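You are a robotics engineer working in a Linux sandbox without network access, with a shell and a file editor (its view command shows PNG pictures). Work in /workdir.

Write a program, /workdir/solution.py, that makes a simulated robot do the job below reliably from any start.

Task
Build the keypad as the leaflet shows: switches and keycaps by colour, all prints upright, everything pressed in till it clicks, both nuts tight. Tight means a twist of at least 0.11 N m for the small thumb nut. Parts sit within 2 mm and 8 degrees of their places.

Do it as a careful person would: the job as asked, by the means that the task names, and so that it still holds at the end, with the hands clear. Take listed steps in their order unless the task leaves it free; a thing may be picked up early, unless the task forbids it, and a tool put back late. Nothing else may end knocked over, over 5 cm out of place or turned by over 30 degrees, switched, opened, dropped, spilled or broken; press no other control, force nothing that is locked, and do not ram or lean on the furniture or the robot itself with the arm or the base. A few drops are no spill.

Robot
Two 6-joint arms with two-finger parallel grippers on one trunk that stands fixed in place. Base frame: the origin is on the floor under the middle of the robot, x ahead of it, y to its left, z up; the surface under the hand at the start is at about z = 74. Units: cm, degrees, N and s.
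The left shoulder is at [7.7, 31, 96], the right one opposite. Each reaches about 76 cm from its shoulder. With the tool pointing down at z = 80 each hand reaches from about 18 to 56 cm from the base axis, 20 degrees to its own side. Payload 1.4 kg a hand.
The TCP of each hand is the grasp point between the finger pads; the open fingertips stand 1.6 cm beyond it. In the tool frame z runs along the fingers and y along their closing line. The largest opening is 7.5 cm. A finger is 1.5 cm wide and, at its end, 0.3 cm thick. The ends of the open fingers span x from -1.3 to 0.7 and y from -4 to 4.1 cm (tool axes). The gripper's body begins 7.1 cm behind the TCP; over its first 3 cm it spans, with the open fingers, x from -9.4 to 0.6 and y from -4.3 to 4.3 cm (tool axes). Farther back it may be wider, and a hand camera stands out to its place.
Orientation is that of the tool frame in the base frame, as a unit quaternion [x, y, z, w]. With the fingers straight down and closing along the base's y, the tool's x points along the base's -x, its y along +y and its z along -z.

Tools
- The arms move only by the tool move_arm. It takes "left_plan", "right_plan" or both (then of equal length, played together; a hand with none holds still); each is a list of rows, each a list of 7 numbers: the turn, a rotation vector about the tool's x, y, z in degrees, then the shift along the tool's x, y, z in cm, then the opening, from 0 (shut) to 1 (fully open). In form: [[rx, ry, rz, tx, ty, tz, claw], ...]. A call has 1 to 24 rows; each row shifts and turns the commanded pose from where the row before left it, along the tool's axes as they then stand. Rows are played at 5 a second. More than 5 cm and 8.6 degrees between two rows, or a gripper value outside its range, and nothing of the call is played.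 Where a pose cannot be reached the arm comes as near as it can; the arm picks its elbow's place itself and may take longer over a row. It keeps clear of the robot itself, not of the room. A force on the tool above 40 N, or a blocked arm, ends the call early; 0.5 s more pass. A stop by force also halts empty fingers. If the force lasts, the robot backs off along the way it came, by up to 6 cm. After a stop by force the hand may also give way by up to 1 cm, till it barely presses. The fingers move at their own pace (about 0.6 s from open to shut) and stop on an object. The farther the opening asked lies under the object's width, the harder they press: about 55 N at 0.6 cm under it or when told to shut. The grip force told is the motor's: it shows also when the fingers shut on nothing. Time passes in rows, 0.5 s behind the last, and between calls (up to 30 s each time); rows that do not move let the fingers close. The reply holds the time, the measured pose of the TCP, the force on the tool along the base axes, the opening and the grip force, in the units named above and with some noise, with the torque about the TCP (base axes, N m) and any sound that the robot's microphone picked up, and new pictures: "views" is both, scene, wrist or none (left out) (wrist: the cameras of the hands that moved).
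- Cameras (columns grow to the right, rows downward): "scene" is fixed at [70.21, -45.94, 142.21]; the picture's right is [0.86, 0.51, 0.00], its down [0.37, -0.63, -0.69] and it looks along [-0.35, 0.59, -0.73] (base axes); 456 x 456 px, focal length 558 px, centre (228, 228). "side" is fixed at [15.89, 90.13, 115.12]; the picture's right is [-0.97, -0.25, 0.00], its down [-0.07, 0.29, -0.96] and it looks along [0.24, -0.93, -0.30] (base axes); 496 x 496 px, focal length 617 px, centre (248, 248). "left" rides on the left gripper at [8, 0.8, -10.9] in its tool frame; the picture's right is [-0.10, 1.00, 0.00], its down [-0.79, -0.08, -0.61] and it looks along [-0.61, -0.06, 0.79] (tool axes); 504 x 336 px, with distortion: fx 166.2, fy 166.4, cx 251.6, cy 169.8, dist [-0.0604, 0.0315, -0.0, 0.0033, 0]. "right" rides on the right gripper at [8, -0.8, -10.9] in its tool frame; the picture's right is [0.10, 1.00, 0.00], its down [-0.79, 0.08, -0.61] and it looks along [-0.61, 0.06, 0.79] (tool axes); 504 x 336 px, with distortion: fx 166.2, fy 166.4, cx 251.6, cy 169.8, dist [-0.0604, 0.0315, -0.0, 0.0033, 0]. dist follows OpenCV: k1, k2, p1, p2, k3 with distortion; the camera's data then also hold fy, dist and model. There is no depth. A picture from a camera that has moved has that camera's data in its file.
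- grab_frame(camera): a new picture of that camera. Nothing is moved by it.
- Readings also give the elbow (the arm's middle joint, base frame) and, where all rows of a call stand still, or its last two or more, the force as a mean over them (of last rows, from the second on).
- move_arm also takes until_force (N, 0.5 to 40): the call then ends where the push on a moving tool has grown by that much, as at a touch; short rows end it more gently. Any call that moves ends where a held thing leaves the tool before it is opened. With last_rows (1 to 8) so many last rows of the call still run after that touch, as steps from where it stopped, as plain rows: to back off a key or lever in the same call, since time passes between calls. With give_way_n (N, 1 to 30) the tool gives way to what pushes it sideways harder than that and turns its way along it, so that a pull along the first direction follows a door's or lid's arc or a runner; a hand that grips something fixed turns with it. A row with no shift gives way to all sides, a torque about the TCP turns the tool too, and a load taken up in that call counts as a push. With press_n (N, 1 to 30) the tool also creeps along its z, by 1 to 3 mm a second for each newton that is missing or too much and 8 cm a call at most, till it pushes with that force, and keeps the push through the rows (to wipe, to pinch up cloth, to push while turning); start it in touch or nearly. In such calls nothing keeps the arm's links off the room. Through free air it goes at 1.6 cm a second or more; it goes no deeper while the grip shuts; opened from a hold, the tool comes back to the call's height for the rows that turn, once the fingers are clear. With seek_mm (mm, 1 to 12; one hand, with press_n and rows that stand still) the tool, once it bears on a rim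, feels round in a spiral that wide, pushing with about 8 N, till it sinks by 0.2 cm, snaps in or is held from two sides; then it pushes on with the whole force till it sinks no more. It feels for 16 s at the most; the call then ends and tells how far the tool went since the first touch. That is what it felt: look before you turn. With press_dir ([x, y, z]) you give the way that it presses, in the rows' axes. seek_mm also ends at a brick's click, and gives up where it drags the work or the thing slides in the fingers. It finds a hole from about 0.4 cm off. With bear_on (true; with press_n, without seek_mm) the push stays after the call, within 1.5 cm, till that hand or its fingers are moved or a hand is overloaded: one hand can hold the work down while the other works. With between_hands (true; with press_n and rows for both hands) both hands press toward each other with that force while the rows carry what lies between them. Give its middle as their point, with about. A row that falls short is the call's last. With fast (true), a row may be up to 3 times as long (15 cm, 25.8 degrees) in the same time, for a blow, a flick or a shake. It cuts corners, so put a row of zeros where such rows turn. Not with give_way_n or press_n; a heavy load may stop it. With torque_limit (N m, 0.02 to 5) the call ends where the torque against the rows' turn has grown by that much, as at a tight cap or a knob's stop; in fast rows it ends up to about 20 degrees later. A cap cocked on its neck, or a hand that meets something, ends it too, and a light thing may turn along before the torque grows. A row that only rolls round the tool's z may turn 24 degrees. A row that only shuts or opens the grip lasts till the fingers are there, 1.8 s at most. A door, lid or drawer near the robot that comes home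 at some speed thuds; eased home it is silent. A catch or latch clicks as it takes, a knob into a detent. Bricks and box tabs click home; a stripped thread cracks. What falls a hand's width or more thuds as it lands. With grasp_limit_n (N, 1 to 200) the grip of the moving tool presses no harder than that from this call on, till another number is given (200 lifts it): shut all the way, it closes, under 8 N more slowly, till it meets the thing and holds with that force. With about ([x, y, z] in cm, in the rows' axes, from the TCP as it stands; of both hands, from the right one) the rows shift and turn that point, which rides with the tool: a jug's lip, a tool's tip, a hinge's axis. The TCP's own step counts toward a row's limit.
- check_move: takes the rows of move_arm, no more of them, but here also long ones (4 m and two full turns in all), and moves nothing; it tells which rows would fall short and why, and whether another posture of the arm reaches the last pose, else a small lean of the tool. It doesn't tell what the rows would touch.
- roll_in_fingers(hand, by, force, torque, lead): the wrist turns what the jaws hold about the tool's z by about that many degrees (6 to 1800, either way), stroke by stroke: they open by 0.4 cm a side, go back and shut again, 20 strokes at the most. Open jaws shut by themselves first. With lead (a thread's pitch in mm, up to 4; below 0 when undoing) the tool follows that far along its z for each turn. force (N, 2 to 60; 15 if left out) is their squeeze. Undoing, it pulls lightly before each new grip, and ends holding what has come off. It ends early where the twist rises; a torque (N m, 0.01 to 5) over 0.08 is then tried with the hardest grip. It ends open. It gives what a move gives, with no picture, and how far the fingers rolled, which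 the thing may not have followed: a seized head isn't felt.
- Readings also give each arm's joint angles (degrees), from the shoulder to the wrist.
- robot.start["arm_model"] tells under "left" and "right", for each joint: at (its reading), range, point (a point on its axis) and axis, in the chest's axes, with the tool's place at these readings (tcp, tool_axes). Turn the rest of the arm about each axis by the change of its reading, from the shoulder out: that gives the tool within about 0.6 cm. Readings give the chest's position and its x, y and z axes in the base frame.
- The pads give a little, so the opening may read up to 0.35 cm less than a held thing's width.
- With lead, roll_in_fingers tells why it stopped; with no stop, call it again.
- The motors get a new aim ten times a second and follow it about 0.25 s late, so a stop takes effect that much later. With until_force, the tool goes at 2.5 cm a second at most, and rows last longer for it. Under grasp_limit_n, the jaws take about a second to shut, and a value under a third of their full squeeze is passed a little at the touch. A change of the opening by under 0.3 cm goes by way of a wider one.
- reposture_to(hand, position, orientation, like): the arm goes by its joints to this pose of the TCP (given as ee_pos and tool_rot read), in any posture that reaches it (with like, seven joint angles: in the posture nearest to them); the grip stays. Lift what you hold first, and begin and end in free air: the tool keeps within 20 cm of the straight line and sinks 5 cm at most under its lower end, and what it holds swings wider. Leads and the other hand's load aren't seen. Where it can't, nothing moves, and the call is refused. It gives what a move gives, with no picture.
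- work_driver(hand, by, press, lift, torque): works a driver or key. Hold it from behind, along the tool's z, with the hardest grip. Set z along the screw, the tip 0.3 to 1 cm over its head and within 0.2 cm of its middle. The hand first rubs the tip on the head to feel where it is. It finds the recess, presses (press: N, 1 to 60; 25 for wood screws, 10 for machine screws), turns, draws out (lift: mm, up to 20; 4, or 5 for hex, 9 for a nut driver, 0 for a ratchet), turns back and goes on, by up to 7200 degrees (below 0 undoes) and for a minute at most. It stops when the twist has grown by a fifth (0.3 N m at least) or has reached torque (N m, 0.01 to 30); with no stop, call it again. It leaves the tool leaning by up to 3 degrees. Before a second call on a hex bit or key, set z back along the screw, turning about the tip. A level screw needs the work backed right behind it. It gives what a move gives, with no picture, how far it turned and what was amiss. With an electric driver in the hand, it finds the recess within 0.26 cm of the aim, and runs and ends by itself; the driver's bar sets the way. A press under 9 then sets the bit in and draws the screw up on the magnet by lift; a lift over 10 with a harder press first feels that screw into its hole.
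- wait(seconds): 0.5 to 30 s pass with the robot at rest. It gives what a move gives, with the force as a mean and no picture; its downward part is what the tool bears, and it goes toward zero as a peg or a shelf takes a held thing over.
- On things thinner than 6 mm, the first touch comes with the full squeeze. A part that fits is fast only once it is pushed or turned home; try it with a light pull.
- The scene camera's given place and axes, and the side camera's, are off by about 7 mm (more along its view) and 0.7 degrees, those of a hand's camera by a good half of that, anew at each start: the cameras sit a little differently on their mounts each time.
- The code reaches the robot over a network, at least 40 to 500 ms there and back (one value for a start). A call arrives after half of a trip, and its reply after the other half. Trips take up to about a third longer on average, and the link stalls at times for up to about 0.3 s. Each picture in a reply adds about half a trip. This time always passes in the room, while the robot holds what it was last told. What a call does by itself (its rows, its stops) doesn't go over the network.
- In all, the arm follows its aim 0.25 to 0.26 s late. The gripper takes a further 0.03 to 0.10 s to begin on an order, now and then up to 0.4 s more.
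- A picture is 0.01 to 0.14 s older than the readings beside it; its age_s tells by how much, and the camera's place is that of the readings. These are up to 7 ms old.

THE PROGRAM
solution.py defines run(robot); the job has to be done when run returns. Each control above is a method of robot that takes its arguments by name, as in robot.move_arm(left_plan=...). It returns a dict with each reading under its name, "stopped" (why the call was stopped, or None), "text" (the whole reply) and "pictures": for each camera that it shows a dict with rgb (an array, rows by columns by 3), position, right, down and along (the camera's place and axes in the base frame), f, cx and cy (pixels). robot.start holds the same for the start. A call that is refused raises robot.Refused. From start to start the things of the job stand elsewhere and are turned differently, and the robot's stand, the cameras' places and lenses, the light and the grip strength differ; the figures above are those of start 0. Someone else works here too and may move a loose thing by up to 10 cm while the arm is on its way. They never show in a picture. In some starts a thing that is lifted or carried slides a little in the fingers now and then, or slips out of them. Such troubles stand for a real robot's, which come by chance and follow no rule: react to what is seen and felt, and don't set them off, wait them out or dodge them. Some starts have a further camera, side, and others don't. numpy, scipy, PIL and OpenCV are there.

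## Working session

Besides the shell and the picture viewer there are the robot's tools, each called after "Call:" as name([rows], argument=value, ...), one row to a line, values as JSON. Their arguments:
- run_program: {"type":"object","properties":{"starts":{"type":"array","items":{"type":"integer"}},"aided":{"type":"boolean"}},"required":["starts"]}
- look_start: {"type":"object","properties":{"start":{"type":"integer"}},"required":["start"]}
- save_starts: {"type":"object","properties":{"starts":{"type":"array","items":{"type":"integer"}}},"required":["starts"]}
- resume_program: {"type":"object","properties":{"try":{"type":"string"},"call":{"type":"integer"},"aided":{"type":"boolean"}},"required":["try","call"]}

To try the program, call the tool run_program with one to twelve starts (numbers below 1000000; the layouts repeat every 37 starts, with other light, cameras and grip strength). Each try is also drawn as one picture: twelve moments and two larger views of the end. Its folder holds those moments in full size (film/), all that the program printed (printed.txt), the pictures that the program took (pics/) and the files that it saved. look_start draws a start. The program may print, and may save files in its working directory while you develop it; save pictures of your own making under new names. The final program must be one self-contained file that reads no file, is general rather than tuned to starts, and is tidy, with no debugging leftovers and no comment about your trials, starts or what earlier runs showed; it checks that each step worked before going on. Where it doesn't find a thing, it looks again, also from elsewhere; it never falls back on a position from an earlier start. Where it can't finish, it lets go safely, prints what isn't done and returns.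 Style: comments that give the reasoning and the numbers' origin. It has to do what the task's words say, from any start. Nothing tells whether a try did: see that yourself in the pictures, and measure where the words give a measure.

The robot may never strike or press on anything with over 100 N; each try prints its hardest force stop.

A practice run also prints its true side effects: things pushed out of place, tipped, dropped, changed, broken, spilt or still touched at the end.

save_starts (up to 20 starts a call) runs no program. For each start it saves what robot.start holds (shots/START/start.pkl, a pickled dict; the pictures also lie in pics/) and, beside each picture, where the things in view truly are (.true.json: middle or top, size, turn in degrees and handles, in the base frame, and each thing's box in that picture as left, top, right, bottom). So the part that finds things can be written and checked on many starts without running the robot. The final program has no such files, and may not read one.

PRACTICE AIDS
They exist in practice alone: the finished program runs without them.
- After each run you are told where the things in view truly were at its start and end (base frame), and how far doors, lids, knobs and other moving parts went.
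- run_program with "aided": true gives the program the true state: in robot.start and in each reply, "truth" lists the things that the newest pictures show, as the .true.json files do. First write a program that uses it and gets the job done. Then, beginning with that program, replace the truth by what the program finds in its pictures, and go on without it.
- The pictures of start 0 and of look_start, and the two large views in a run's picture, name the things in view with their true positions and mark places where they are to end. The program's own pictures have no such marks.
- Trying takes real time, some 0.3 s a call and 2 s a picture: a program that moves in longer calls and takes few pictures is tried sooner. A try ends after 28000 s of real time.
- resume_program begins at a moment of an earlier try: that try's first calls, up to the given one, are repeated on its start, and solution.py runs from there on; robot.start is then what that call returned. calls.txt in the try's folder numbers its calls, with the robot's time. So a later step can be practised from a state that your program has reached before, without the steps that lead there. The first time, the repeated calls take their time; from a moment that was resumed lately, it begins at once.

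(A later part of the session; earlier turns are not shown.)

```bash
cd /workdir; cat src/i_carry.py src/j_feel.py
```

```text
# ---------------------------------------------------------------- taking and carrying parts

PATIENCE = 4000         # seconds; twice what the job takes


class Hold:
    """A part in a hand. `pose` is the part's, print upright, in tool axes."""

    def __init__(self, grasp, thing, pose):
        self.grasp, self.arm, self.thing, self.pose = grasp, grasp.arm, thing, pose
        self.spec = SPECS[thing.kind]

    @property
    def firm(self):
        return -0.45 < self.arm.opening - self.grasp.width < 0.2    # the pads give by up to 0.35 cm

    @property
    def corners(self):
        return self.pose(self.thing.shape.corners())

    def fit(self, shot, slides=(0,)):
        """The part's pose in a picture. The pads fix all but its place between them and its turn about
        their closing line. Its size tells too little of its distance, so its height in the jaws is left
        to be felt. slides: shifts along the pads to start from (cm). As shadows and prints make edges
        too, the fit that best parts the colours within from those without is taken."""
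        shot, shape = copy.copy(shot), self.thing.shape
        shot.pose = self.arm.mount
        if self.thing.kind in (*LONG_PARTS, *WINDOWS):
            return self.fit_oblong(shot)
        fits = [Fit([shot], shape, self.pose.moved([x, 0, 0]), [0.02, 0.015, 0.03, 0.15, 0.05, 0.03], 3) for x in slides]
        best = max(fits, key=lambda fit: 0.5 * fit.share + parting(shot, shape, fit.pose)
                   - 0.25 * abs(fit.pose.p[0] - self.pose.p[0]))
        d = best.pose.minus(self.pose); say('  in hand', len(slides), float(best.share), parting(shot, shape, best.pose), np.degrees(d[:3]), d[3:])  #D
        return best

    def fit_oblong(self, shot):
        """An oblong part can swing in the jaws. A wide fit is believed only if it explains clearly more."""
        if self.thing.kind in WINDOWS:
            near, wide = [0.02, 0.015, 0.03, 0.3, 0.05, 0.03], [0.04, 0.12, 0.05, 0.4, 0.06, 0.03]
        else:
            near = [0.02, 0.04, 0.03, 0.3, 0.05, 0.12]
            wide = [0.15, 0.15, 0.1, 0.4, 0.3, 0.4] if self.grasp.rough else [0.04, 0.12, 0.05, 0.4, 0.06, 0.3]
        best, pads = Fit([shot], self.thing.shape, self.pose, near, 4.5), Pose([0, 0, TIP - 0.3])
        first = best  #D
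        for swing in (0, -10, 10, -20, 20, -30, 30):
            if not swing or best.share < 0.55:
                fit = Fit([shot], self.thing.shape, pads * Pose(R=about_y(swing)) * pads.inv() * self.pose, wide, 9)
                if fit.count > 1.2 * best.count + 5:
                    best = fit
        d = best.pose.minus(self.pose); say('  in hand', 'WIDE' if best is not first else '', float(first.share), float(best.share), best.count, np.degrees(d[:3]), d[3:])  #D
        return best


class Porter(Bench):
    """Picks parts up, carries them and sets them down."""

    def __init__(self, robot):
        super().__init__(robot)
        self.hold = self.trouble = None
        self.fumbles = []       # (arm, lean) of the grasps that failed to take up a stray

    @contextmanager
    def trying(self):
        """Whatever goes wrong within is cleared up, so that it can be tried again."""
        if max(arm.reply['time_s'] for arm in self.arms) > PATIENCE:
            raise Failure('too much has gone wrong')
        try:
            yield
        except Trouble as trouble:
            say('  TROUBLE', trouble, clock(self))  #D
            self.trouble = trouble
            self.free_hand()
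            self.find('base', None, self.pad.pose.p)

    def free_hand(self):
        """Get the hand into free air, and put back on the table what it still holds."""
        arm, hold = self.busy, self.hold
        if arm and arm.tool.p[2] < CRUISE - 3:
            if not hold and not arm.claw and arm.opening > 0.3:
                arm.grip(arm.opening + RELEASE)
            arm.shift([0, 0, HOVER], pace=1)
        for _ in range(3):
            if self.hold and arm.opening > 0.3:
                with suppress(Trouble):
                    self.set_down(Planner(self, hold.thing).spot(hold.grasp) or hold.thing.upright)
        if self.hold:
            self.hold = None
            self.lose(hold.thing, arm.tool.p, hold.thing.pose.p)

    def lose(self, thing, *places):
        """List a part as missing, with the places where to look first."""
        self.wanted.append((thing.kind, thing.colour))
        self.clues[:0] = places

    def put_back(self, thing, pose):
        """List a part among those that lie about again. How a stray has come to rest has to be seen."""
        if isinstance(thing, Stray):
            return self.lose(thing, pose.p)
        thing.pose, thing.votes, thing.failures = pose, np.roll(thing.votes, -np.argmax(thing.votes)), []
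        self.wanted.append((thing.kind, thing.colour))
        self.world.add(thing)

    def lower(self, arm, goal):
        """Bring the fingers down to a pose. Friction holds the joints back, so the miss is taken out step by
        step. It would take a centimetre of command to turn them round, so from too low they come anew."""
        offset = np.zeros(6)
        for k in range(5):
            start = arm.chain.forward(arm.reach(goal))[0].nudged(offset)
            arm.follow(between(arm.aim, start.raised(1.5), 2) + [start.raised(0.6)])
            for gain in (0.8, 0.7, 0.7, 0.7, 0.7):
                miss = goal.minus(arm.tool)
                if gain < 0.8 and miss[5] > -0.08 - 0.02 * k:
                    break
                arm.shift(miss * [1, 1, 1, 1, 1, gain], pace=1)
            miss = goal.minus(arm.tool)
            say('  lowered', k, np.degrees(miss[:3]), miss[3:])  #D
            if miss[5] < -0.5:
                raise Trouble('a finger stands on something')
            if miss[5] < 0.1 + 0.03 * k and norm(miss[3:5]) < 0.22 + 0.04 * k:
                return
            offset += (arm.aim.minus(start) + 0.5 * miss) * [1, 1, 1, 1, 1, 0] + np.eye(6)[5] * max(0, miss[5])
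        raise Trouble('the fingers do not come to their place')

    def pick(self, thing, grasp):
        arm, planned = grasp.arm, thing.upright
        thing.failures.append(grasp.key)
        self.travel(arm, grasp.at(planned).raised(HOVER), grasp.opening)
        shot, shown = self.look(arm, thing)
        if not (grasp.blind(planned) or self.confirm(thing, shot, shown)):
            raise Trouble(f'the {thing.name} is not where it was')
        if norm(thing.upright.minus(planned)[:3]) > 0.5:
            thing.failures.pop()
            raise Trouble(f'the print of the {thing.name} points another way')
        goal = grasp.at(thing.upright)
        on_table = goal(hand_points(grasp.opening))[:, 2].min() < TABLE + 0.1
        self.lower(arm, goal.raised(0.3 * on_table))
        if on_table:        # the lower finger of tipped jaws leaves the table as they close, so they close in two steps
            arm.press(goal.p[2], 3)
            arm.grip(grasp.width + 0.5)
            arm.press(goal.p[2], 3)
        self.close_on(thing, grasp, thing.upright)
        arm.move(goal.raised(HOVER), pace=1.5)
        if grasp.blind(planned):
            self.travel(arm, goal.moved([9, 0, 5]), load=self.hold.corners)
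        self.check_hold(self.look(arm, load=self.load)[0])
        if thing.kind in LONG_PARTS:
            self.covered.append(thing.pose.p)   # it may have lain on other parts
        thing.failures.pop()

    def close_on(self, thing, grasp, pose):
        """Shut the jaws on a part at a pose. They centre it and line it up with their pads."""
        seen, usual = grasp.arm.tool.inv() * pose, grasp.tool.inv()
        hold = Hold(grasp, thing, Pose([seen.p[0], usual.p[1], seen.p[2]], usual.R))
        hold.arm.grip(0, grasp_limit_n=200)
        say('  grip', hold.arm.opening, 'off', seen.p - usual.p, 'F', hold.arm.force)  #D
        if not hold.firm:
            hold.arm.grip(grasp.opening)
            thing.sure = False
            raise Trouble(f'the jaws did not close on the {thing.name} as they should')
        self.hold = hold
        self.world.drop(thing)
        self.wanted.remove((thing.kind, thing.colour))

    @property
    def load(self):
        """The held part, as something that hides others."""
        return self.hold.thing.shape.hiding().at(self.hold.arm.tool * self.hold.pose) if self.hold else NOTHING

    def check_hold(self, shot):
        """Measure the held part in a picture that has the bare table behind it."""
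        hold = self.hold
        fit = hold.fit(shot, 0.25 * np.arange(-3, 4)) if hold.firm else None
        shown = fit and fit.share > 0.42
        if shown:
            hold.pose = fit.pose
        if not shown or np.degrees(norm(hold.pose.minus(hold.grasp.tool.inv())[:3])) > 12:
            raise Trouble(f'the {hold.thing.name} has slipped')

    def carry(self, pose):
        """Take the held part to a pose."""
        self.travel(self.hold.arm, pose * self.hold.pose.inv(), load=self.hold.corners)
        if not self.hold.firm:
            raise Trouble(f'the {self.hold.thing.name} has slipped')

    def let_go(self):
        """Most of the push is taken off first, lest the hand spring away. A little stays, as a catch holds little pull."""
        arm = self.hold.arm
        arm.push(-1.5 * UP)
        note(arm, 'eased')  #D
        arm.grip(self.hold.grasp.width + RELEASE)
        note(arm, 'opened')  #D
        self.hold = None
        arm.rise(HOVER)
        note(arm, 'risen')  #D

    def set_down(self, pose):
        hold, arm = self.hold, self.hold.arm
        goal = pose * hold.pose.inv()
        if not arm.solve(goal.raised(HOVER))[0]:
            goal = hold.grasp.at(pose)      # the table will turn a part that hangs askew back
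        self.travel(arm, goal.raised(HOVER), load=hold.corners)
        arm.move(goal.raised(0.5), pace=1.5)
        arm.press(goal.p[2], 2.5)
        left = arm.tool * hold.pose
        say('  set down', ps(left), clock(self))  #D
        self.let_go()
        self.put_back(hold.thing, standing(*left.p[:2], left.yaw, (left if hold.thing.kind in LONG_PARTS else pose).p[2]))

    def right(self, stray):
        """Pick up a part that has fallen, and set it down on the table more nearly upright."""
        grasp, pose = Planner(self, stray).righting(self.fumbles)
        arm, goal = grasp.arm, grasp.at(stray.pose)
        self.fumbles.append((arm, grasp.lean))
        self.clues.insert(0, stray.pose.p)
        self.travel(arm, goal.raised(HOVER), grasp.opening)
        self.look(arm, load=stray.shape.hiding().at(stray.pose))
        self.lower(arm, goal)
        self.close_on(stray, grasp, stray.pose)
        self.fumbles.clear()
        arm.rise(HOVER)
        self.set_down(pose)

    def verify(self, thing):
        """Look at a thing that is in doubt. A switch or a knob on its side can pass for one that stands."""
        if not self.confirm(thing, *self.view(thing.pose.p, thing=thing)):
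            return False
        stray = thing.doubtful and thing.kind in ('switch', 'knob') and self.examine(thing, thing.pose.p)
        if stray and 60 < stray.lie.tilt < 125:
            self.world.drop(thing)
            self.right(stray)
            raise Trouble(f'the {stray.name} had fallen')
        return True

    def find(self, kind, colour, near):
        """A thing of this kind, the nearest to a point. If none is known, look where things were last seen,
        then over the whole table, and once more from other sides. A part that has fallen is set upright."""
        grid = [np.array([self.terrain.edge + x, y * side]) for side, ys in ((1, (8, 26)), (-1, (26, 8)))
                for y in ys for x in (10, 28, 42)[::1 if y == 8 else -1]]
        shots = []
        for place, turn in [*product(self.clues[:2] + self.covered, [0]), *product(grid, [0]), *product(grid, [50]), (None, 0)]:
            for _ in range(4):
                known = [t for t in self.world.things if t.kind == kind and (t is self.pad or t.colour == colour)]
                thing = min(known, key=lambda t: norm(t.pose.p - near) + 50 * (not t.sure), default=None)
                if thing and (thing.sure or self.verify(thing)):
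                    return thing
            stray = shots and kind not in LONG_PARTS and self.spot_stray(kind, colour, shots)
            if stray:
                self.right(stray)
                raise Trouble(f'the {stray.name} had fallen')
            if place is not None:
                say('  search', kind, colour, place, turn)  #D
                shots = self.search(place, turn)
        raise Failure(f'the {colour} {kind} is nowhere to be seen')

    def take_back(self, thing, pose):
        """A part that was let go at a pose on the keypad is not fast there: bring it back to the table."""
        self.lose(thing, pose.p)
        part = thing.kind, thing.colour
        missing = self.missing().count(part)
        shots = self.search(pose.p)
        if self.missing().count(part) == missing:
            self.right(self.spot_stray(*part, shots) or Stray(*part, pose))

    def look_at_pad(self, arm):
        shot, shown = self.look(arm, self.pad, self.load)
        say('  pad', ps(self.pad.pose), shot.long.get('base'), 'slip', np.degrees(shot.slip[:3]), shot.slip[3:], clock(self))  #D
        if not shown:
            self.pad.sure = False
            raise Trouble('the keypad is not where it was')
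        return shot

    def hover(self, grasp, seat):
        """Bring open jaws over a seat on the keypad, and look. Returns where that seat is."""
        self.travel(grasp.arm, grasp.at(self.pad.pose * seat).raised(HOVER), grasp.opening)
        self.look_at_pad(grasp.arm)
        return self.pad.pose * seat


# ---------------------------------------------------------------- finding a hole by touch

SINK = 0.1              # cm by which the soft arm reads too low under the push of a tap
SHOULDER = np.eye(6)[1]         # one degree down of the shoulder's joint


class Hole:
    """What is known of where a hole truly is, as odds for its offset from where the pictures put it."""

    REACH = 0.45        # the pictures are never farther off; a drop beyond that is some other edge
    OFFSETS = np.moveaxis(np.mgrid[-REACH:REACH:37j, -REACH:REACH:37j], 0, -1)      # 0.025 cm apart

    def __init__(self, play):
        far = np.linalg.norm(self.OFFSETS, axis=2)
        self.play, self.odds = play, np.exp(-0.5 * (far / 0.08) ** 2) + 0.05 * np.exp(-0.5 * (far / 0.2) ** 2)

    def missed(self, offset):
        self.odds *= 1 - 0.8 * np.exp(-(np.linalg.norm(self.OFFSETS - offset[:2], axis=2) / self.play) ** 4)

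    def found(self, offset):
        self.odds = np.exp(-0.5 * (np.linalg.norm(self.OFFSETS - offset[:2], axis=2) / 0.1) ** 2)

    @property
    def best(self):
        """Where to aim, as taps scatter by 0.07 cm."""
        odds = ndimage.gaussian_filter(self.odds, 0.07 / 0.025)
        return np.r_[self.OFFSETS[np.unravel_index(np.argmax(odds), odds.shape)], 0]


class Tapper:
    """Taps a held part on the rim of its hole. Only the shoulder's joint lifts and drops it: the others
    stay put by their friction, so the taps land within a millimetre of each other."""

    def __init__(self, hold, goal, first):
        """goal: the tool's pose with the part over the hole, at the rim's height. first: the first tap's offset."""
        self.hold, self.arm, self.goal, self.target = hold, hold.arm, goal, None
        self.arm.move(goal.moved(first).raised(0.7), pace=1)
        self.command = self.arm.reach(goal.moved(first))
        self.drop = SHOULDER / -self.arm.chain.forward(self.command)[1][5, 1]     # degrees for 1 cm down

    def tap(self, aim):
        """Tap at an offset from the goal. Returns the offset at which the tool has landed."""
        arm, target = self.arm, self.goal.moved(aim)
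        # 0.5 cm up and 0.6 cm down, each with the joint's friction on top.
        up, down = -0.5 * self.drop - 0.7 * SHOULDER, 0.6 * self.drop + 0.8 * SHOULDER
        lifted = self.command + up
        if self.target and norm((target.p - self.target.p)[:2]) < 0.3:
            miss = 0.4 * self.target.minus(arm.tool) + target.minus(self.target)
            self.command = self.command + arm.correction(miss * [1, 1, 1, 1, 1, 0])
        else:
            for gain in (0.9, 0.6):     # a long step is measured in the air
                arm.play([self.command + up] * 2)
                miss = target.minus(arm.tool)
                if norm(miss[3:5]) > 2:
                    raise Trouble(f'something holds the {self.hold.thing.name} back')
                self.command = self.command + gain * arm.correction(miss)
        self.target = target
        if not arm.play([lifted, *np.linspace(self.command + up, self.command + down, 4)]) or not self.hold.firm:
            raise Trouble(f'the {self.hold.thing.name} has slipped')
        return arm.tool.p - self.goal.p

    def follow_ray(self, height):
        """A part that touches too high or too low lies elsewhere on the camera's line of sight."""
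        ray = self.goal.R @ (self.hold.pose.p - self.arm.mount.p)
        shift = ray / ray[2] * height
        self.goal, self.hold.pose = self.goal.moved(shift), self.hold.pose.moved(-shift @ self.goal.R)
        self.command = self.command - height * self.drop
```

```bash
cd /workdir; cat src/e_arm.py src/a_geom.py
```

```text
# ---------------------------------------------------------------- the arms

DOWN = np.diag([-1.0, 1.0, -1.0])       # fingers straight down, closing along y
FULL_OPENING = 7.5
# Where the hand cameras ride on the tool by design (place in cm, turn in degrees).
MOUNTS = {'left': ((8.01, 0.775, -10.835), (-28.47, -31.36, 91.76)),
          'right': ((8.01, -0.777, -10.84), (-30.59, -27.71, 81.10))}
MOUNT_SPREAD = np.r_[np.full(3, 0.005), np.full(3, 0.3)]
# The robot keeps a ball round each gripper and one round its camera (middle in tool axes, radius)
# off the front top edge (x, z) of its own body. Fitted to the answers of check_move.
BALLS = [((-4.3, 0, -5.8), 9.7), ((8.3, 0, -12.1), 4.9)]
BODY = np.array([13.9, 83.0])
# The body as the hand cameras see it: a slab that overhangs the table's near edge.
SLAB_FRONT = 17.3
SLAB = box(0, 0, 81.5, 85.2, 2 * SLAB_FRONT, 100, 'none')


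def body_room(read):
    return min(norm(np.maximum(read(middle)[::2] - BODY, 0)) - radius for middle, radius in BALLS)


class Ear:
    """Counts the catches by their sound: one snaps as it takes, and pops as it lets go again."""

    def __init__(self):
        self.snaps = self.pops = 0

    def note(self, reply):
        sounds = ' '.join(re.findall('heard:.*', reply['text']))
        self.snaps += sounds.count('snap')
        self.pops += sounds.count('pop')


class Chain:
    """The six joints of an arm, from the robot's own model."""

    JOINTS = [0, 1, 3, 4, 5, 6]         # the model's third joint is a dummy

    def __init__(self, model, chest):
        self.zero = np.array(model['at'])[self.JOINTS]
        self.low, self.high = np.array(model['range'])[self.JOINTS].T
        self.points = chest(np.array(model['point'])[self.JOINTS])
        self.axes = unit(np.array(model['axis'])[self.JOINTS]) @ chest.R.T
        self.tool = chest * Pose(model['tcp'], Rotation.from_matrix(np.array(model['tool_axes']).T).as_matrix())

    def forward(self, joints):
        """The tool's pose, and how it is nudged by one degree of each joint."""
        R, p, axes, points = np.eye(3), np.zeros(3), [], []
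        for axis, point, angle in zip(self.axes, self.points, np.radians(joints - self.zero)):
            axes.append(R @ axis)
            points.append(R @ point + p)
            R = R @ turn(axis * angle)
            p = points[-1] - R @ point
        tool = Pose(p, R) * self.tool
        return tool, np.radians(np.c_[axes, np.cross(axes, tool.p - points)].T)

    def inverse(self, pose, joints):
        """Joint angles for a pose, by damped least squares, and by how much they miss it (cm)."""
        weight = np.array([20, 20, 20, 1, 1, 1])
        for _ in range(30):
            tool, J = self.forward(joints)
            miss, J = pose.minus(tool) * weight, J * weight[:, None]
            if norm(miss) < 0.002:
                break
            step = np.linalg.solve(J.T @ J + 3e-4 * np.eye(6), J.T @ miss)
            joints = np.clip(joints + step * min(1, 25 / abs(step).max()), self.low, self.high)
        return joints, norm(miss)


class Arm:
    """One arm. Its methods speak of the tool's true pose; `errors` links that to the readings.

    errors: per joint an offset, a part that grows with the angle and a part that grows with
    the weight's lever (degrees); then a shift of the shoulder and a nudge of the camera."""

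    SPREAD = np.r_[np.full(6, 3.0), np.full(12, 1.0), np.full(3, 0.3)]
    STIFFNESS = np.array([80, 80, 80, 10, 10, 10.0])       # N m per radian, from the force readings
    MIDDLE = np.array([0, 35, 85, 55, 90, 0.0])      # a usual working posture

    def __init__(self, robot, name, ear):
        start = robot.start
        self.robot, self.name, self.side = robot, name, 1 if name == 'left' else -1
        self.chain = Chain(start['arm_model'][name], Pose(start['chest position'], np.array(start['chest axes']).T))
        self.shoulder = self.chain.points[0]
        self.design = Pose(MOUNTS[name][0], turn(np.radians(MOUNTS[name][1])))
        self.errors, self.ear = np.zeros(27), ear
        self.note(start)
        self.aim, self.claw, self.astray = self.read, min(1.0, self.opening / FULL_OPENING), True
        self.slip = np.zeros(6)         # what the errors left unexplained in the newest picture

    def note(self, reply):
        self.reply = reply
        self.read = Pose(reply[self.name + '_ee_pos'], Rotation.from_quat(reply[self.name + '_tool_rot']).as_matrix())
        self.joints = np.array(reply[self.name + '_joint angles'])[Chain.JOINTS]
        self.joints = self.chain.inverse(self.read, self.joints)[0]     # the pose is read more finely
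        self.opening = reply[self.name + '_grip_width']
        self.force = np.array(reply[self.name + '_wrist_force'])  #D
        self.ear.note(reply)

    @property
    def mount(self):
        return self.design.nudged(self.errors[21:])

    @property
    def tool(self):
        return self.corrected(self.read, self.joints)[0].nudged(self.slip)

    def corrected(self, read, joints):
        """The true pose for a reading, and how it is nudged by each of the errors but the camera's."""
        told, J = self.chain.forward(joints)
        parts = np.c_[np.eye(6), np.diag((joints - self.MIDDLE) / 60), np.diag(np.degrees(J[5]) / 30)]
        true, J = self.chain.forward(joints + parts @ self.errors[:18])
        return (true * told.inv() * read).moved(self.errors[18:21]), np.c_[J @ parts, np.eye(6)[:, 3:]]

    def bearing(self, point):
        return float(np.degrees(np.arctan2(*(point - self.shoulder)[1::-1])))

    def solve(self, pose):
        """The reading and the joint angles at which the tool truly has this pose (None: out of reach)."""
        bearing = self.bearing(pose.p)
        roll = wrap(np.degrees(np.arctan2(-pose.R[0, 1], pose.R[1, 1])) - bearing)
        joints = self.MIDDLE + self.side * np.array([-bearing, 0, 0, 0, 0, np.clip(roll, -110, 110)])
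        read = pose = pose.nudged(-self.slip)
        for _ in range(3):
            joints, miss = self.chain.inverse(read, joints)
            if miss > 3:
                break
            read = read * self.corrected(read, joints)[0].inv() * pose
        return (read, joints) if miss < 0.02 else (None, None)

    def leant(self, pose):
        """The pose with the fingers leaning away from the shoulder as far as it takes to reach it."""
        outward = about_z(self.bearing(pose.p))
        for lean in range(0, 65, 8):
            leaning = Pose(pose.p, outward @ about_y(-lean) @ outward.T @ pose.R)
            if self.solve(leaning)[0]:
                return leaning
        return pose

    def rows_through(self, poses, scale=1.0):
        """Rows from the commanded pose through some others, and where they end. The robot rounds
        rows to hundredths, so each row also makes up for the rounding of the one before."""
        aim, rows = self.aim, []
        for pose in poses:
            start, step = aim, pose.minus(aim)
            n = int(max(1, np.ceil(max(norm(step[3:]) / 4.9, np.degrees(norm(step[:3])) / 8.4) / scale)))
            for k in range(1, n + 1):
                d = aim.inv() * start.nudged(step * k / n)
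                row = np.round([*np.degrees(turn_vector(d.R)), *d.p, self.claw], 2)
                aim = aim * Pose(row[3:6], turn(np.radians(row[:3])))
                rows.append(row.tolist())
        return rows, aim

    def follow(self, poses, rest=0, **options):
        """Command a row of poses (as they are to be read), then stand still for some rows.
        Tells whether all was played; if not, the robot has set the commanded pose anew."""
        rows, self.aim = self.rows_through(poses, 3 if options.get('fast') else 1)
        rows += [[0] * 6 + [self.claw]] * rest
        for k in range(0, len(rows), 24):
            self.note(self.robot.move_arm(**{self.name + '_plan': rows[k:k + 24]}, views='none', **options))
            if self.reply['stopped'] or 'out of reach' in self.reply['text']:
                self.aim, self.astray = self.read, True
                return False
        return True

    def play(self, path, rest=0, **options):
        """Command a row of joint angles."""
        return self.follow([self.chain.forward(joints)[0] for joints in path], rest, **options)

    @property
    def command(self):
        return self.chain.inverse(self.aim, self.joints)[0]

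    def glide(self, joints, rows, rest=0, **options):
        return self.play(np.linspace(self.command, joints, rows + 1)[1:], rest, **options)

    def lead(self, joints, force):
        """How far the command has to lead each joint for the tool to push with a force (a vector)."""
        return np.degrees(force @ np.degrees(self.chain.forward(joints)[1][3:]) / 100 / self.STIFFNESS)

    def reach(self, pose):
        """The joint angles for a true pose."""
        joints = self.solve(pose)[1]
        if joints is None:
            raise Trouble(f'the {self.name} hand cannot reach {pose.p.round(1)}')
        return joints

    def allows(self, *poses):
        """Would the robot let the arm go through these poses? It keeps clear of its own body."""
        stations = [self.command, *map(self.reach, poses)]
        path = [joints for a, b in zip(stations, stations[1:]) for joints in np.linspace(a, b, 5)[1:]]
        rows = self.rows_through([self.chain.forward(joints)[0] for joints in path], 20)[0]
        reply = self.robot.check_move(**{self.name + '_plan': rows})
        self.ear.note(reply)
        return 'fall short' not in reply['text']

    def rebase(self):
        """Rows are steps from the commanded pose, which no reading tells. A move by the joints sets it."""
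        if self.astray:
            with suppress(self.robot.Refused):
                self.note(self.robot.reposture_to(hand=self.name, position=self.aim.p.tolist(),
                                                  orientation=Rotation.from_matrix(self.aim.R).as_quat().tolist(),
                                                  like=self.reply[self.name + '_joint angles']))
                self.astray = False

    def move(self, pose, pace=4.5):
        """Go straight to a near pose, `pace` cm a row at most."""
        return self.follow(between(self.aim, self.chain.forward(self.reach(pose))[0], pace))

    def shift(self, step, pace=4.5):
        """Nudge the commanded pose by a shift, or by a turn and a shift (room axes)."""
        return self.follow(between(self.aim, self.aim.nudged(np.r_[np.zeros(6 - len(step)), step]), pace))

    def press(self, height, force):
        """Go straight down to a height, and push with a force if something holds the tool there."""
        joints = self.reach(Pose([*self.tool.p[:2], height], self.tool.R))
        self.glide(joints + self.lead(joints, -force * UP), 3, 1)

    def correction(self, miss):
        """The joints' turns that take out a sideways miss. The elbow and the shoulder, which have the most
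        friction, are left alone; the shoulder makes up the height as it comes down."""
        weight, turns = np.array([4, 4, 8, 1, 1, 1]), np.zeros(6)
        J = self.chain.forward(self.joints)[1][:, [0, 1, 3, 4, 5]] * weight[:, None]
        turns[[0, 3, 4, 5]] = np.linalg.lstsq(J, miss * weight, rcond=None)[0][[0, 2, 3, 4]]
        return turns

    def push(self, force):
        """Push with a force (a vector) where the tool is."""
        self.glide(self.joints + self.lead(self.joints, force), 3)

    def rise(self, height):
        """Go straight up from where the tool is. The shoulder's friction is taken up first, as the other
        joints would run ahead of it and draw the fingers inward by 0.4 cm."""
        start, slack = self.tool, -0.9 * np.eye(6)[1]
        self.play([self.reach(self.leant(start.raised(z))) + slack for z in np.linspace(0, height, 4)])

    def grip(self, opening, **options):
        self.claw = min(1.0, opening / FULL_OPENING)
        self.follow([], 2, **options)

    def shoot(self):
        self.note(self.robot.move_arm(**{self.name + '_plan': [[0] * 6 + [self.claw]]}, views='wrist'))
        return Shot(self.reply['pictures'][self.name], self)

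    def find_mount(self, shots):
        """Fit the open fingers' outline: that tells how the camera truly sits on the tool.
        In the mean of several pictures the fingers stay sharp and the background evens out."""
        shot = copy.copy(shots[0])
        shot.rgb = np.mean([s.rgb for s in shots], 0)
        ends = np.array([(a, b) for side in (-1, 1) for outline in [finger(FINGER, shot.opening, side)[::-side]]
                         for a, b in zip(outline, outline[1:])])
        edges = np.array([s[:6] for a, b in ends for s in edge_samples(a, b, UP, UP, False)])[::2]
        nudge, prior = np.zeros(6), np.diag(MOUNT_SPREAD ** -2)
        for reach in (10, 7, 5, 4, 3, 2, 2, 1.5, 1.5):
            def seen(step, points=edges[:, :3]):
                return shot.pixels(self.design.nudged(nudge + step).inv()(points))
            pixels = seen(0)
            normals = unit((seen(0, edges[:, :3] + 0.01 * edges[:, 3:]) - pixels)[:, ::-1] * [1, -1])
            offset, strength = shot.edges_near(pixels, normals, reach, rising=True)
            J = np.stack([np.sum((seen(1e-4 * e) - pixels) * normals, 1) * 1e4 for e in np.eye(6)], 1)
            weight = (strength > 20) / (1 + (offset / (0.3 * reach)) ** 2) / Fit.EDGE_SD ** 2
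            info = (J.T * weight) @ J + prior
            nudge = nudge + np.linalg.solve(info, (J.T * weight) @ offset - prior @ nudge)
        self.errors[21:], self.mount_covariance = nudge, np.linalg.inv(info)
import copy
import re
from collections import namedtuple
from contextlib import contextmanager, suppress
from itertools import groupby, product

import cv2
import numpy as np
from scipy import fft, ndimage
from scipy.linalg import block_diag
from scipy.spatial.transform import Rotation

TABLE = 74.0            # height of the table top, from the task
UP = np.array([0.0, 0.0, 1.0])


class Trouble(Exception):
    """A step did not work out, but may be tried again."""


class Failure(Exception):
    """The job cannot be finished."""


# ---------------------------------------------------------------- poses

def turn(vector):
    """Rotation matrix of a rotation vector (radians)."""
    return cv2.Rodrigues(np.asarray(vector, float))[0]


def turn_vector(R):
    return Rotation.from_matrix(R).as_rotvec()


def about_x(degrees):
    return turn([np.radians(degrees), 0, 0])


def about_y(degrees):
    return turn([0, np.radians(degrees), 0])


def about_z(degrees):
    return turn([0, 0, np.radians(degrees)])


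def wrap(degrees, period=360.0):
    return (degrees + period / 2) % period - period / 2


def norm(v):
    return float(np.linalg.norm(v))


def unit(v):
    return v / np.linalg.norm(v, axis=-1, keepdims=True)


class Pose:
    """A rigid motion: `a * b` chains two, `a(points)` moves points."""

    def __init__(self, p=(0, 0, 0), R=np.eye(3)):
        self.p, self.R = np.array(p, float), np.array(R, float)

    def __mul__(self, other):
        return Pose(self(other.p), self.R @ other.R)

    def __call__(self, points):
        return np.asarray(points, float) @ self.R.T + self.p

    def inv(self):
        return Pose(-self.p @ self.R, self.R.T)

    def moved(self, shift):
        return Pose(self.p + shift, self.R)

    def raised(self, height):
        return self.moved(height * UP)

    def nudged(self, step):
        """Turned about its own origin by step[:3], then shifted by step[3:] (outer axes)."""
        return Pose(self.p + step[3:], turn(step[:3]) @ self.R)

    def minus(self, other):
        """The step that nudges `other` to this pose."""
        return np.r_[turn_vector(self.R @ other.R.T), self.p - other.p]

    @property
    def yaw(self):
        return float(np.degrees(np.arctan2(self.R[1, 0], self.R[0, 0])))

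    @property
    def tilt(self):
        return float(np.degrees(np.arccos(np.clip(self.R[2, 2], -1, 1))))


def between(a, b, pace):
    """Poses on the straight way from a to b, at most `pace` cm apart, without a itself."""
    step = b.minus(a)
    n = max(1, int(np.ceil(norm(step[3:]) / pace)))
    return [a.nudged(step * (k + 1) / n) for k in range(n)]


def standing(x, y, yaw=0.0, z=TABLE):
    return Pose([x, y, z], about_z(yaw))
```

```bash
cd /workdir; cat src/f_world.py src/d_shot.py
```

```text
# ---------------------------------------------------------------- what is where

UPRIGHT = np.array([0.002, 0.002, 1.0, 3.0, 3.0, 0.01])     # spread of a thing that stands on the table
ROUND = UPRIGHT * [1, 1, 0.001, 1, 1, 1]                    # of one whose turn does not show
ANYHOW = np.array([0.3, 0.3, 1.0, 3.0, 3.0, 1.5])           # and of one that may lie on something
SLIP = np.r_[np.full(3, 0.003), np.full(3, 0.07)]           # what the arm's model leaves unexplained


class Thing:
    """A part, the keypad, or a mere spot of colour. `first` is its pose before the newest sightings."""

    def __init__(self, kind, pose, colour=None, spread=None):
        self.kind, self.colour, self.shape = kind, colour, SHAPES.get(kind)
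        self.name = f'{colour} {kind}' if kind in ('switch', 'cap') else kind
        self.spread = np.array(spread) if spread else {'board': ANYHOW, 'plate': ANYHOW, 'nut': ROUND, 'knob': ROUND}.get(kind, UPRIGHT)
        self.pose = self.first = pose
        self.votes = np.zeros(len(self.turns()))    # what the pictures say for each of its turns
        self.sure, self.doubtful = False, False     # seen from near; but its top is not as it should be
        self.failures = []                          # the grasps that went wrong

    def turns(self):
        """The poses that differ from its own by the print alone."""
        step = {'cap': 90, 'display': 180, 'controller': 180}.get(self.kind, 360)
        return [self.pose * Pose(R=about_z(yaw)) for yaw in range(0, 360, step)]

    @property
    def upright(self):
        return self.turns()[np.argmax(self.votes)]


def lever(offset):
    """Carries a nudge about one point over to a point that far from it."""
    x, y, z = offset
    A = np.eye(6)
    A[3:, :3] = [[0, z, -y], [-z, 0, x], [y, -x, 0]]
    return A


def both(R):
    return np.kron(np.eye(2), R)


class Sighting:
    """A thing's pose as one picture tells it, kept in the camera's axes. info and pull are the
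    curvature and the slope of the picture's evidence at that pose."""

    def __init__(self, shot, thing, pose, info, pull=np.zeros(6)):
        self.shot, self.thing, self.pose = shot, thing, shot.pose.inv() * pose
        B = both(shot.pose.R)
        info, pull = B.T @ info @ B, B.T @ pull
        # A thing that is a little bigger than thought looks like one that is a little nearer.
        ray = np.r_[0, 0, 0, self.pose.p]
        share = info @ ray / (ray @ info @ ray + (0.002 if thing.kind in LONG_PARTS else 0.03) ** -2)
        self.info, self.pull = info - np.outer(share, info @ ray), pull - share * (ray @ pull)


class Map:
    """The arms' errors and the things' poses, estimated together (an iterated Kalman filter).
    The things are the marks by which the arms are calibrated, better with every picture."""

    def __init__(self, arms):
        self.arms, self.things = arms, []
        self.covariance = block_diag(*[block for arm in arms
                                       for block in (np.diag(Arm.SPREAD ** 2), arm.mount_covariance)])
        self.first = {arm: arm.errors.copy() for arm in arms}

    def places(self, shots=()):
        ends = np.cumsum([27] * len(self.arms) + [6] * (len(self.things) + len(shots)))
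        return {key: np.arange(a, b) for key, a, b in zip([*self.arms, *self.things, *shots], [0, *ends], ends)}

    def add(self, thing):
        thing.first = thing.pose
        self.things.append(thing)
        self.covariance = block_diag(self.covariance, np.diag(thing.spread ** 2))

    def drop(self, thing):
        if thing in self.things:
            index = self.places()[thing]
            self.covariance = np.delete(np.delete(self.covariance, index, 0), index, 1)
            self.things.remove(thing)

    def loosen(self, key, spread):
        """Allow that a thing has moved by about so much since it was last seen."""
        index = self.places()[key]
        self.covariance[index, index] += np.square(spread)

    def adjust(self, sightings, rounds=3, keep=False):
        """Move all estimates to agree with the sightings. keep: count these as known from now on."""
        shots = list(dict.fromkeys(s.shot for s in sightings))
        at, known = self.places(shots), len(self.covariance)
        prior = block_diag(np.linalg.inv(self.covariance), *[np.diag(SLIP ** -2)] * len(shots))
        for k in range(rounds):
            H, rates = prior.copy(), {shot: shot.locate() for shot in shots}
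            g = prior @ np.concatenate([self.first[arm] - arm.errors for arm in self.arms]
                                       + [t.first.minus(t.pose) for t in self.things] + [-s.slip for s in shots])
            for s in sightings:
                J = both(s.shot.pose.R.T) @ np.c_[np.eye(6), -lever(s.thing.pose.p - s.shot.pose.p) @ rates[s.shot]]
                miss = s.pose.minus(s.shot.pose.inv() * s.thing.pose)
                misfit = max(0.0, miss @ s.info @ miss + 2 * miss @ s.pull)
                weight = 1 / (1 + misfit / (20 * 4 ** (rounds - 1 - k)))      # false sightings fade out
                index = np.r_[at[s.thing], at[s.shot.arm], at[s.shot]]
                H[np.ix_(index, index)] += weight * J.T @ s.info @ J
                g[index] += weight * J.T @ (s.info @ miss + s.pull)
            step = np.linalg.solve(H, g)
            for arm in self.arms:
                arm.errors += step[at[arm]]
            for thing in self.things:
                thing.pose = thing.pose.nudged(step[at[thing]])
            for shot in shots:
                shot.slip = shot.slip + step[at[shot]]
        for shot in shots:
            shot.locate()
        if keep:
            self.covariance = np.linalg.inv(H)[:known, :known]
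            self.first = {arm: arm.errors.copy() for arm in self.arms}
            for thing in self.things:
                thing.first = thing.pose


# ---------------------------------------------------------------- a first calibration, by spots of colour

def table_colour(shots):
    """The table's colour to one camera: the commonest colour in the middle of the work space."""
    grid = np.array([(x, y, TABLE) for x in np.arange(30, 56, 0.7) for y in np.arange(-18, 22, 0.7)])
    colours = np.log(5 + np.vstack([sample(cv2.blur(shot.rgb, (3, 3)), pixels[None])[0][shot.clear(pixels, 3)]
                                    for shot in shots for pixels in [shot.project(grid)]]).clip(0))
    centre = np.median(colours, 0)
    for radius in (0.15, 0.1, 0.07):
        off = colours - centre
        centre = np.median(colours[np.linalg.norm(off - 0.7 * off.mean(1, keepdims=True), axis=1) < radius], 0)
    return np.exp(centre) - 5


def tints(colours):
    """Two numbers for hue and saturation and one for brightness, of colours that were divided
    by the table's. The 0.15 keeps the grain of dark things from counting as colour."""
    r, g, b = np.moveaxis(np.maximum(colours, 0), -1, 0)
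    level = (r + g + b) / 3 + 0.15
    return np.stack([(r - g) / 2 ** 0.5 / level, (r + g - 2 * b) / 6 ** 0.5 / level, np.log(level / 1.15)], -1)


def spots(shot):
    """(pixel, hue) of the small coloured patches that stand alone on the table."""
    tint = tints(cv2.GaussianBlur(shot.colours, (0, 0), 0.8))
    strength = np.hypot(tint[..., 0], tint[..., 1])
    found = []
    for outline in cv2.findContours((strength > 0.2).astype(np.uint8), cv2.RETR_EXTERNAL, cv2.CHAIN_APPROX_NONE)[0]:
        outline = outline[:, 0].astype(float)
        if not 12 < len(outline) < 150 or not shot.clear(outline, 2.5).all():
            continue
        middle = cv2.convexHull(outline.astype(np.float32))
        moments = cv2.moments(middle)
        middle = np.array([moments['m10'], moments['m01']]) / max(moments['m00'], 1e-6)
        sides = cv2.minAreaRect(shot.on_level(outline, SPOT_HEIGHT)[:, :2].astype(np.float32))[1]
        around = sample(tint, (middle + 1.9 * (outline - middle))[None])[0]
        on_table = (np.hypot(around[:, 0], around[:, 1]) < 0.08) & (abs(around[:, 2] + 0.1) < 0.35)
        if 1.2 < min(sides) and max(sides) < 3.6 and on_table.mean() > 0.6 and shot.rays(middle)[0, 2] < -0.55:
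            hue = sample(tint, (middle + 0.6 * (outline - middle))[None])[0, :, :2].mean(0)
            found.append((middle, unit(hue)))
    return found


SPOT_HEIGHT = TABLE + 0.55


def calibrate(arms, shots):
    """Bring the arms' errors down to a few millimetres, by matching spots from picture to picture."""
    world, sightings = Map(arms), []
    seen = {shot: spots(shot) for shot in shots}

    def match(shot, slack):
        shot.locate()
        if not seen[shot]:
            return []
        pixels, hues = map(np.array, zip(*seen[shot]))
        places, marks = shot.on_level(pixels, SPOT_HEIGHT), list(world.things)
        offsets = np.array([m.pose.p for m in marks]).reshape(1, -1, 3) - places[:, None]
        offsets[hues @ np.array([m.colour for m in marks]).reshape(-1, 2).T < 0.95] = 99
        # An arm that is 6 degrees off shifts all spots alike, by up to 3 cm: the pairs vote on that shift.
        shifts = np.vstack([np.zeros(3), offsets[np.linalg.norm(offsets, axis=2) < slack]])
        apart = np.linalg.norm(offsets - shifts[:, None, None], axis=3)
        votes = np.exp(-apart.min(2, initial=9) ** 2).sum(1) - 0.15 * np.linalg.norm(shifts, axis=1)
        found = []
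        for place, hue, distances in zip(places, hues, apart[np.argmax(votes)]):
            if distances.min(initial=9) < 0.6 + 0.2 * slack:
                mark = marks[np.argmin(distances)]
            else:
                mark = Thing('spot', Pose(place + shifts[np.argmax(votes)]), hue, [1, 1, 1, 5, 5, 0.15])
                world.add(mark)
            ray = place - shot.pose.p
            across = (np.eye(3) - np.outer(unit(ray), unit(ray))) / (0.004 * norm(ray)) ** 2
            found.append(Sighting(shot, mark, Pose(place), block_diag(np.zeros((3, 3)), across)))
        return found

    for shot in shots:
        sightings += match(shot, 6.0)
        world.adjust(sightings)
    for mark in list(world.things):
        world.drop(mark)
    sightings = [s for shot in shots for s in match(shot, 1.0)]
    world.adjust(sightings)
    for mark in list(world.things):
        world.drop(mark)
    return world


# ---------------------------------------------------------------- pictures

# Silhouette of a finger as its hand's camera sees it: (x, distance from the pad's face, z)
# in tool axes, down the front edge, round the tip and up the back edge. Measured in pictures.
FINGER = np.array([(0.70, 2.09, -4.30), (0.70, 1.13, -2.01), (0.68, 0.74, -1.03), (0.68, 0.49, 0.45),
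                   (0.70, 0.26, 1.60), (0.70, 0.01, 1.60), (-0.41, 0.0, 1.60), (-1.88, 0.03, 0.04),
                   (-3.94, 0.18, -2.25)])
FINGER_ROOT = np.array([(-4.5, 0.0, -4.0), (0.7, 0.0, -6.5), (0.7, 2.6, -6.5), (0.7, 2.3, -4.6)])
PALM = np.array([(0.7, -4.6, -4.8), (0.7, 4.6, -4.8), (0.7, 4.9, -8.0), (0.0, 4.0, -13.5),
                 (0.0, -4.0, -13.5), (0.7, -4.9, -8.0)])
TIP = 1.6               # the fingertips stand so far beyond the TCP, from the task


def finger(outline, opening, side):
    return (outline + [0, opening / 2, 0]) * [1, side, 1]


def sample(image, pixels):
    """Interpolated image values at an array of pixel places with two axes before the last."""
    pixels = pixels.astype(np.float32)
    return cv2.remap(image, pixels[..., 0], pixels[..., 1], cv2.INTER_CUBIC, borderMode=cv2.BORDER_REPLICATE)


class Shot:
    """A picture of a hand's camera. `pose` is the best known place of the camera in the room."""

    def __init__(self, picture, arm):
        self.rgb = picture['rgb'].astype(np.float32)
        self.focal = np.array([picture['f'], picture['fy']])
        self.centre = np.array([picture['cx'], picture['cy']])
        self.lens = np.array(picture['dist'], float)
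        self.arm, self.read, self.joints, self.opening = arm, arm.read, arm.joints, arm.opening
        self.slip = np.zeros(6)
        self.locate()
        self.mask_gripper()

    def locate(self):
        """Work out the camera's pose anew. Tells how the arm's errors and the slip nudge it."""
        tool, J = self.arm.corrected(self.read, self.joints)
        self.pose = tool.nudged(self.slip) * self.arm.mount
        A = lever(self.pose.p - tool.p)
        return np.c_[A @ J, both(tool.R), A]

    def mask_gripper(self):
        clear = np.zeros(self.rgb.shape[:2], np.uint8)
        clear[2:-2, 2:-2] = 1
        outline = np.vstack([FINGER, FINGER_ROOT])
        for corners in (finger(outline, self.opening, -1), finger(outline, self.opening, 1), PALM):
            pixels = self.pixels(self.arm.mount.inv()(corners))
            cv2.fillPoly(clear, [np.round(pixels * 16).astype(np.int32)], 0, shift=4)
        self.clearance = cv2.distanceTransform(clear, cv2.DIST_L2, 3)

    @property
    def colours(self):
        """The picture divided by the table's colour, which takes out the camera's cast and gain."""
        return self.rgb / self.arm.table_colour.astype(np.float32)

    def pixels(self, points):
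        """Pixels of points given in camera axes (OpenCV's lens model)."""
        k1, k2, p1, p2, k3 = self.lens
        x, y = np.moveaxis(points[..., :2] / np.maximum(points[..., 2:], 0.5), -1, 0)
        r = x * x + y * y
        gain = 1 + r * (k1 + r * (k2 + r * k3))
        bent = np.stack([x * gain + 2 * p1 * x * y + p2 * (r + 2 * x * x),
                         y * gain + p1 * (r + 2 * y * y) + 2 * p2 * x * y], -1)
        return np.clip(bent * self.focal + self.centre, -2e3, 2e3)

    def project(self, points):
        return self.pixels(self.pose.inv()(points))

    def rays(self, pixels):
        camera = np.array([[self.focal[0], 0, self.centre[0]], [0, self.focal[1], self.centre[1]], [0, 0, 1]])
        flat = cv2.undistortPoints(np.array(pixels, float).reshape(-1, 1, 2), camera, self.lens)[:, 0]
        return unit(np.c_[flat, np.ones(len(flat))]) @ self.pose.R.T

    def on_level(self, pixels, z):
        rays = self.rays(pixels)
        return self.pose.p + rays * (z - self.pose.p[2]) / np.minimum(rays[:, 2:], -0.05)

    def clear(self, pixels, margin=1.5):
        """Which pixels lie in the picture and off the gripper?"""
        rows, columns = self.clearance.shape
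        u = np.clip(np.round(pixels[..., 0]), 0, columns - 1).astype(int)
        v = np.clip(np.round(pixels[..., 1]), 0, rows - 1).astype(int)
        return self.clearance[v, u] > margin

    def edges_near(self, pixels, normals, reach, rising=False):
        """How far along each normal the strongest near edge lies (pixels), and its step in colour.
        rising: only edges from dark to bright count."""
        along = np.arange(-reach - 1, reach + 1.01, 0.5)
        profile = sample(self.rgb, pixels[:, None] + along[:, None] * normals[:, None])
        change = profile[:, 2:] - profile[:, :-2]
        slope = np.maximum(change.sum(2), 0) / 3 ** 0.5 if rising else np.linalg.norm(change, axis=2)
        left, middle, right = slope[:, :-2], slope[:, 1:-1], slope[:, 2:]
        along = along[2:-2]
        peaks = np.where((middle >= left) & (middle > right), middle, 0)
        best = np.arange(len(pixels)), np.argmax(peaks * np.exp(-0.7 * (along / reach) ** 2), 1)
        bend = np.minimum(left[best] - 2 * middle[best] + right[best], -1e-6)
        return along[best[1]] + 0.25 * np.clip((left[best] - right[best]) / bend, -1, 1), peaks[best]


class Fit:
    """A shape's pose, refined until its edges lie on the edges in some pictures.

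    spread: the prior's standard deviations about the guess (three turns in radians, three shifts
    in cm, room axes). reach: how far off the guess may be (pixels). behind: what may hide the shape.
    info, pull: what the pictures alone tell of those six numbers. in_view: the part of the edges
    that is in clear view, share: the part of those that was found, count: how many that is."""

    MIN_STEP = 9.0      # grey levels per pixel; the grain stays below it
    EDGE_SD = 0.45      # pixels; more than one sample's scatter, as neighbours err alike

    def __init__(self, shots, shape, guess, spread, reach=3.0, behind=None):
        self.pose, self.info, self.share, self.count, self.in_view = guess, np.zeros((6, 6)), 0.0, 0, 0.0
        prior = np.diag(np.asarray(spread, float) ** -2)
        for k, r in enumerate(r for r in (12, 9, 9, 6, 6, 4.5, 3, 3, 2, 1.5, 1.5) if r <= reach):
            if k % 3 == 0:
                samples = [shape.seen_from(self.pose.inv()(shot.pose.p)) for shot in shots]
                whole = sum(map(len, samples))
                if behind is not None:
                    samples = [s[~behind.hides(self.pose(s[:, :3]), shot.pose.p, -0.12)] for s, shot in zip(samples, shots)]
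            rows = np.vstack([np.zeros((0, 8)), *[self.measure(shot, s, r) for s, shot in zip(samples, shots)]])
            if len(rows) < 5:
                return
            J, offset, strength = rows[:, :6], rows[:, 6], rows[:, 7]
            found = strength > self.MIN_STEP
            pull, step = prior @ guess.minus(self.pose), np.zeros(6)
            for width in (0.6, 0.3, 0.2, 0.2):
                weight = found * np.minimum(1, strength / 30) / (1 + ((offset - J @ step) / (width * r)) ** 2)
                self.info = (J.T * weight) @ J / self.EDGE_SD ** 2
                step = np.linalg.solve(self.info + prior, (J.T * weight) @ offset / self.EDGE_SD ** 2 + pull)
            self.pose = self.pose.nudged(step)
        self.pull = (J.T * weight) @ (offset - J @ step) / self.EDGE_SD ** 2
        self.count = int(np.sum(found & (abs(offset - J @ step) < 0.7)))
        self.share, self.in_view = self.count / len(found), len(found) / whole

    def measure(self, shot, samples, reach):
        """Per edge sample in clear view: how the six numbers move it across its edge,
        how far off the picture's edge lies, and how strong that is."""
        points, along = self.pose(samples[:, :3]), samples[:, 3:6] @ self.pose.R.T
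        pixels = shot.project(points + np.vstack([np.zeros(3), 0.01 * np.eye(3)])[:, None])
        clear = shot.clear(pixels[0], 1.0 + 0.5 * reach)
        if not clear.any():
            return np.zeros((0, 8))
        pixels, rates = pixels[0, clear], 100 * (pixels[1:, clear] - pixels[0, clear])
        normals = unit(np.einsum('an,anb->nb', along[clear].T, rates)[:, ::-1] * [1, -1] + 1e-12)
        rates = np.einsum('anb,nb->na', rates, normals)
        return np.column_stack([np.cross(points[clear] - self.pose.p, rates), rates,
                                *shot.edges_near(pixels, normals, reach)])
```

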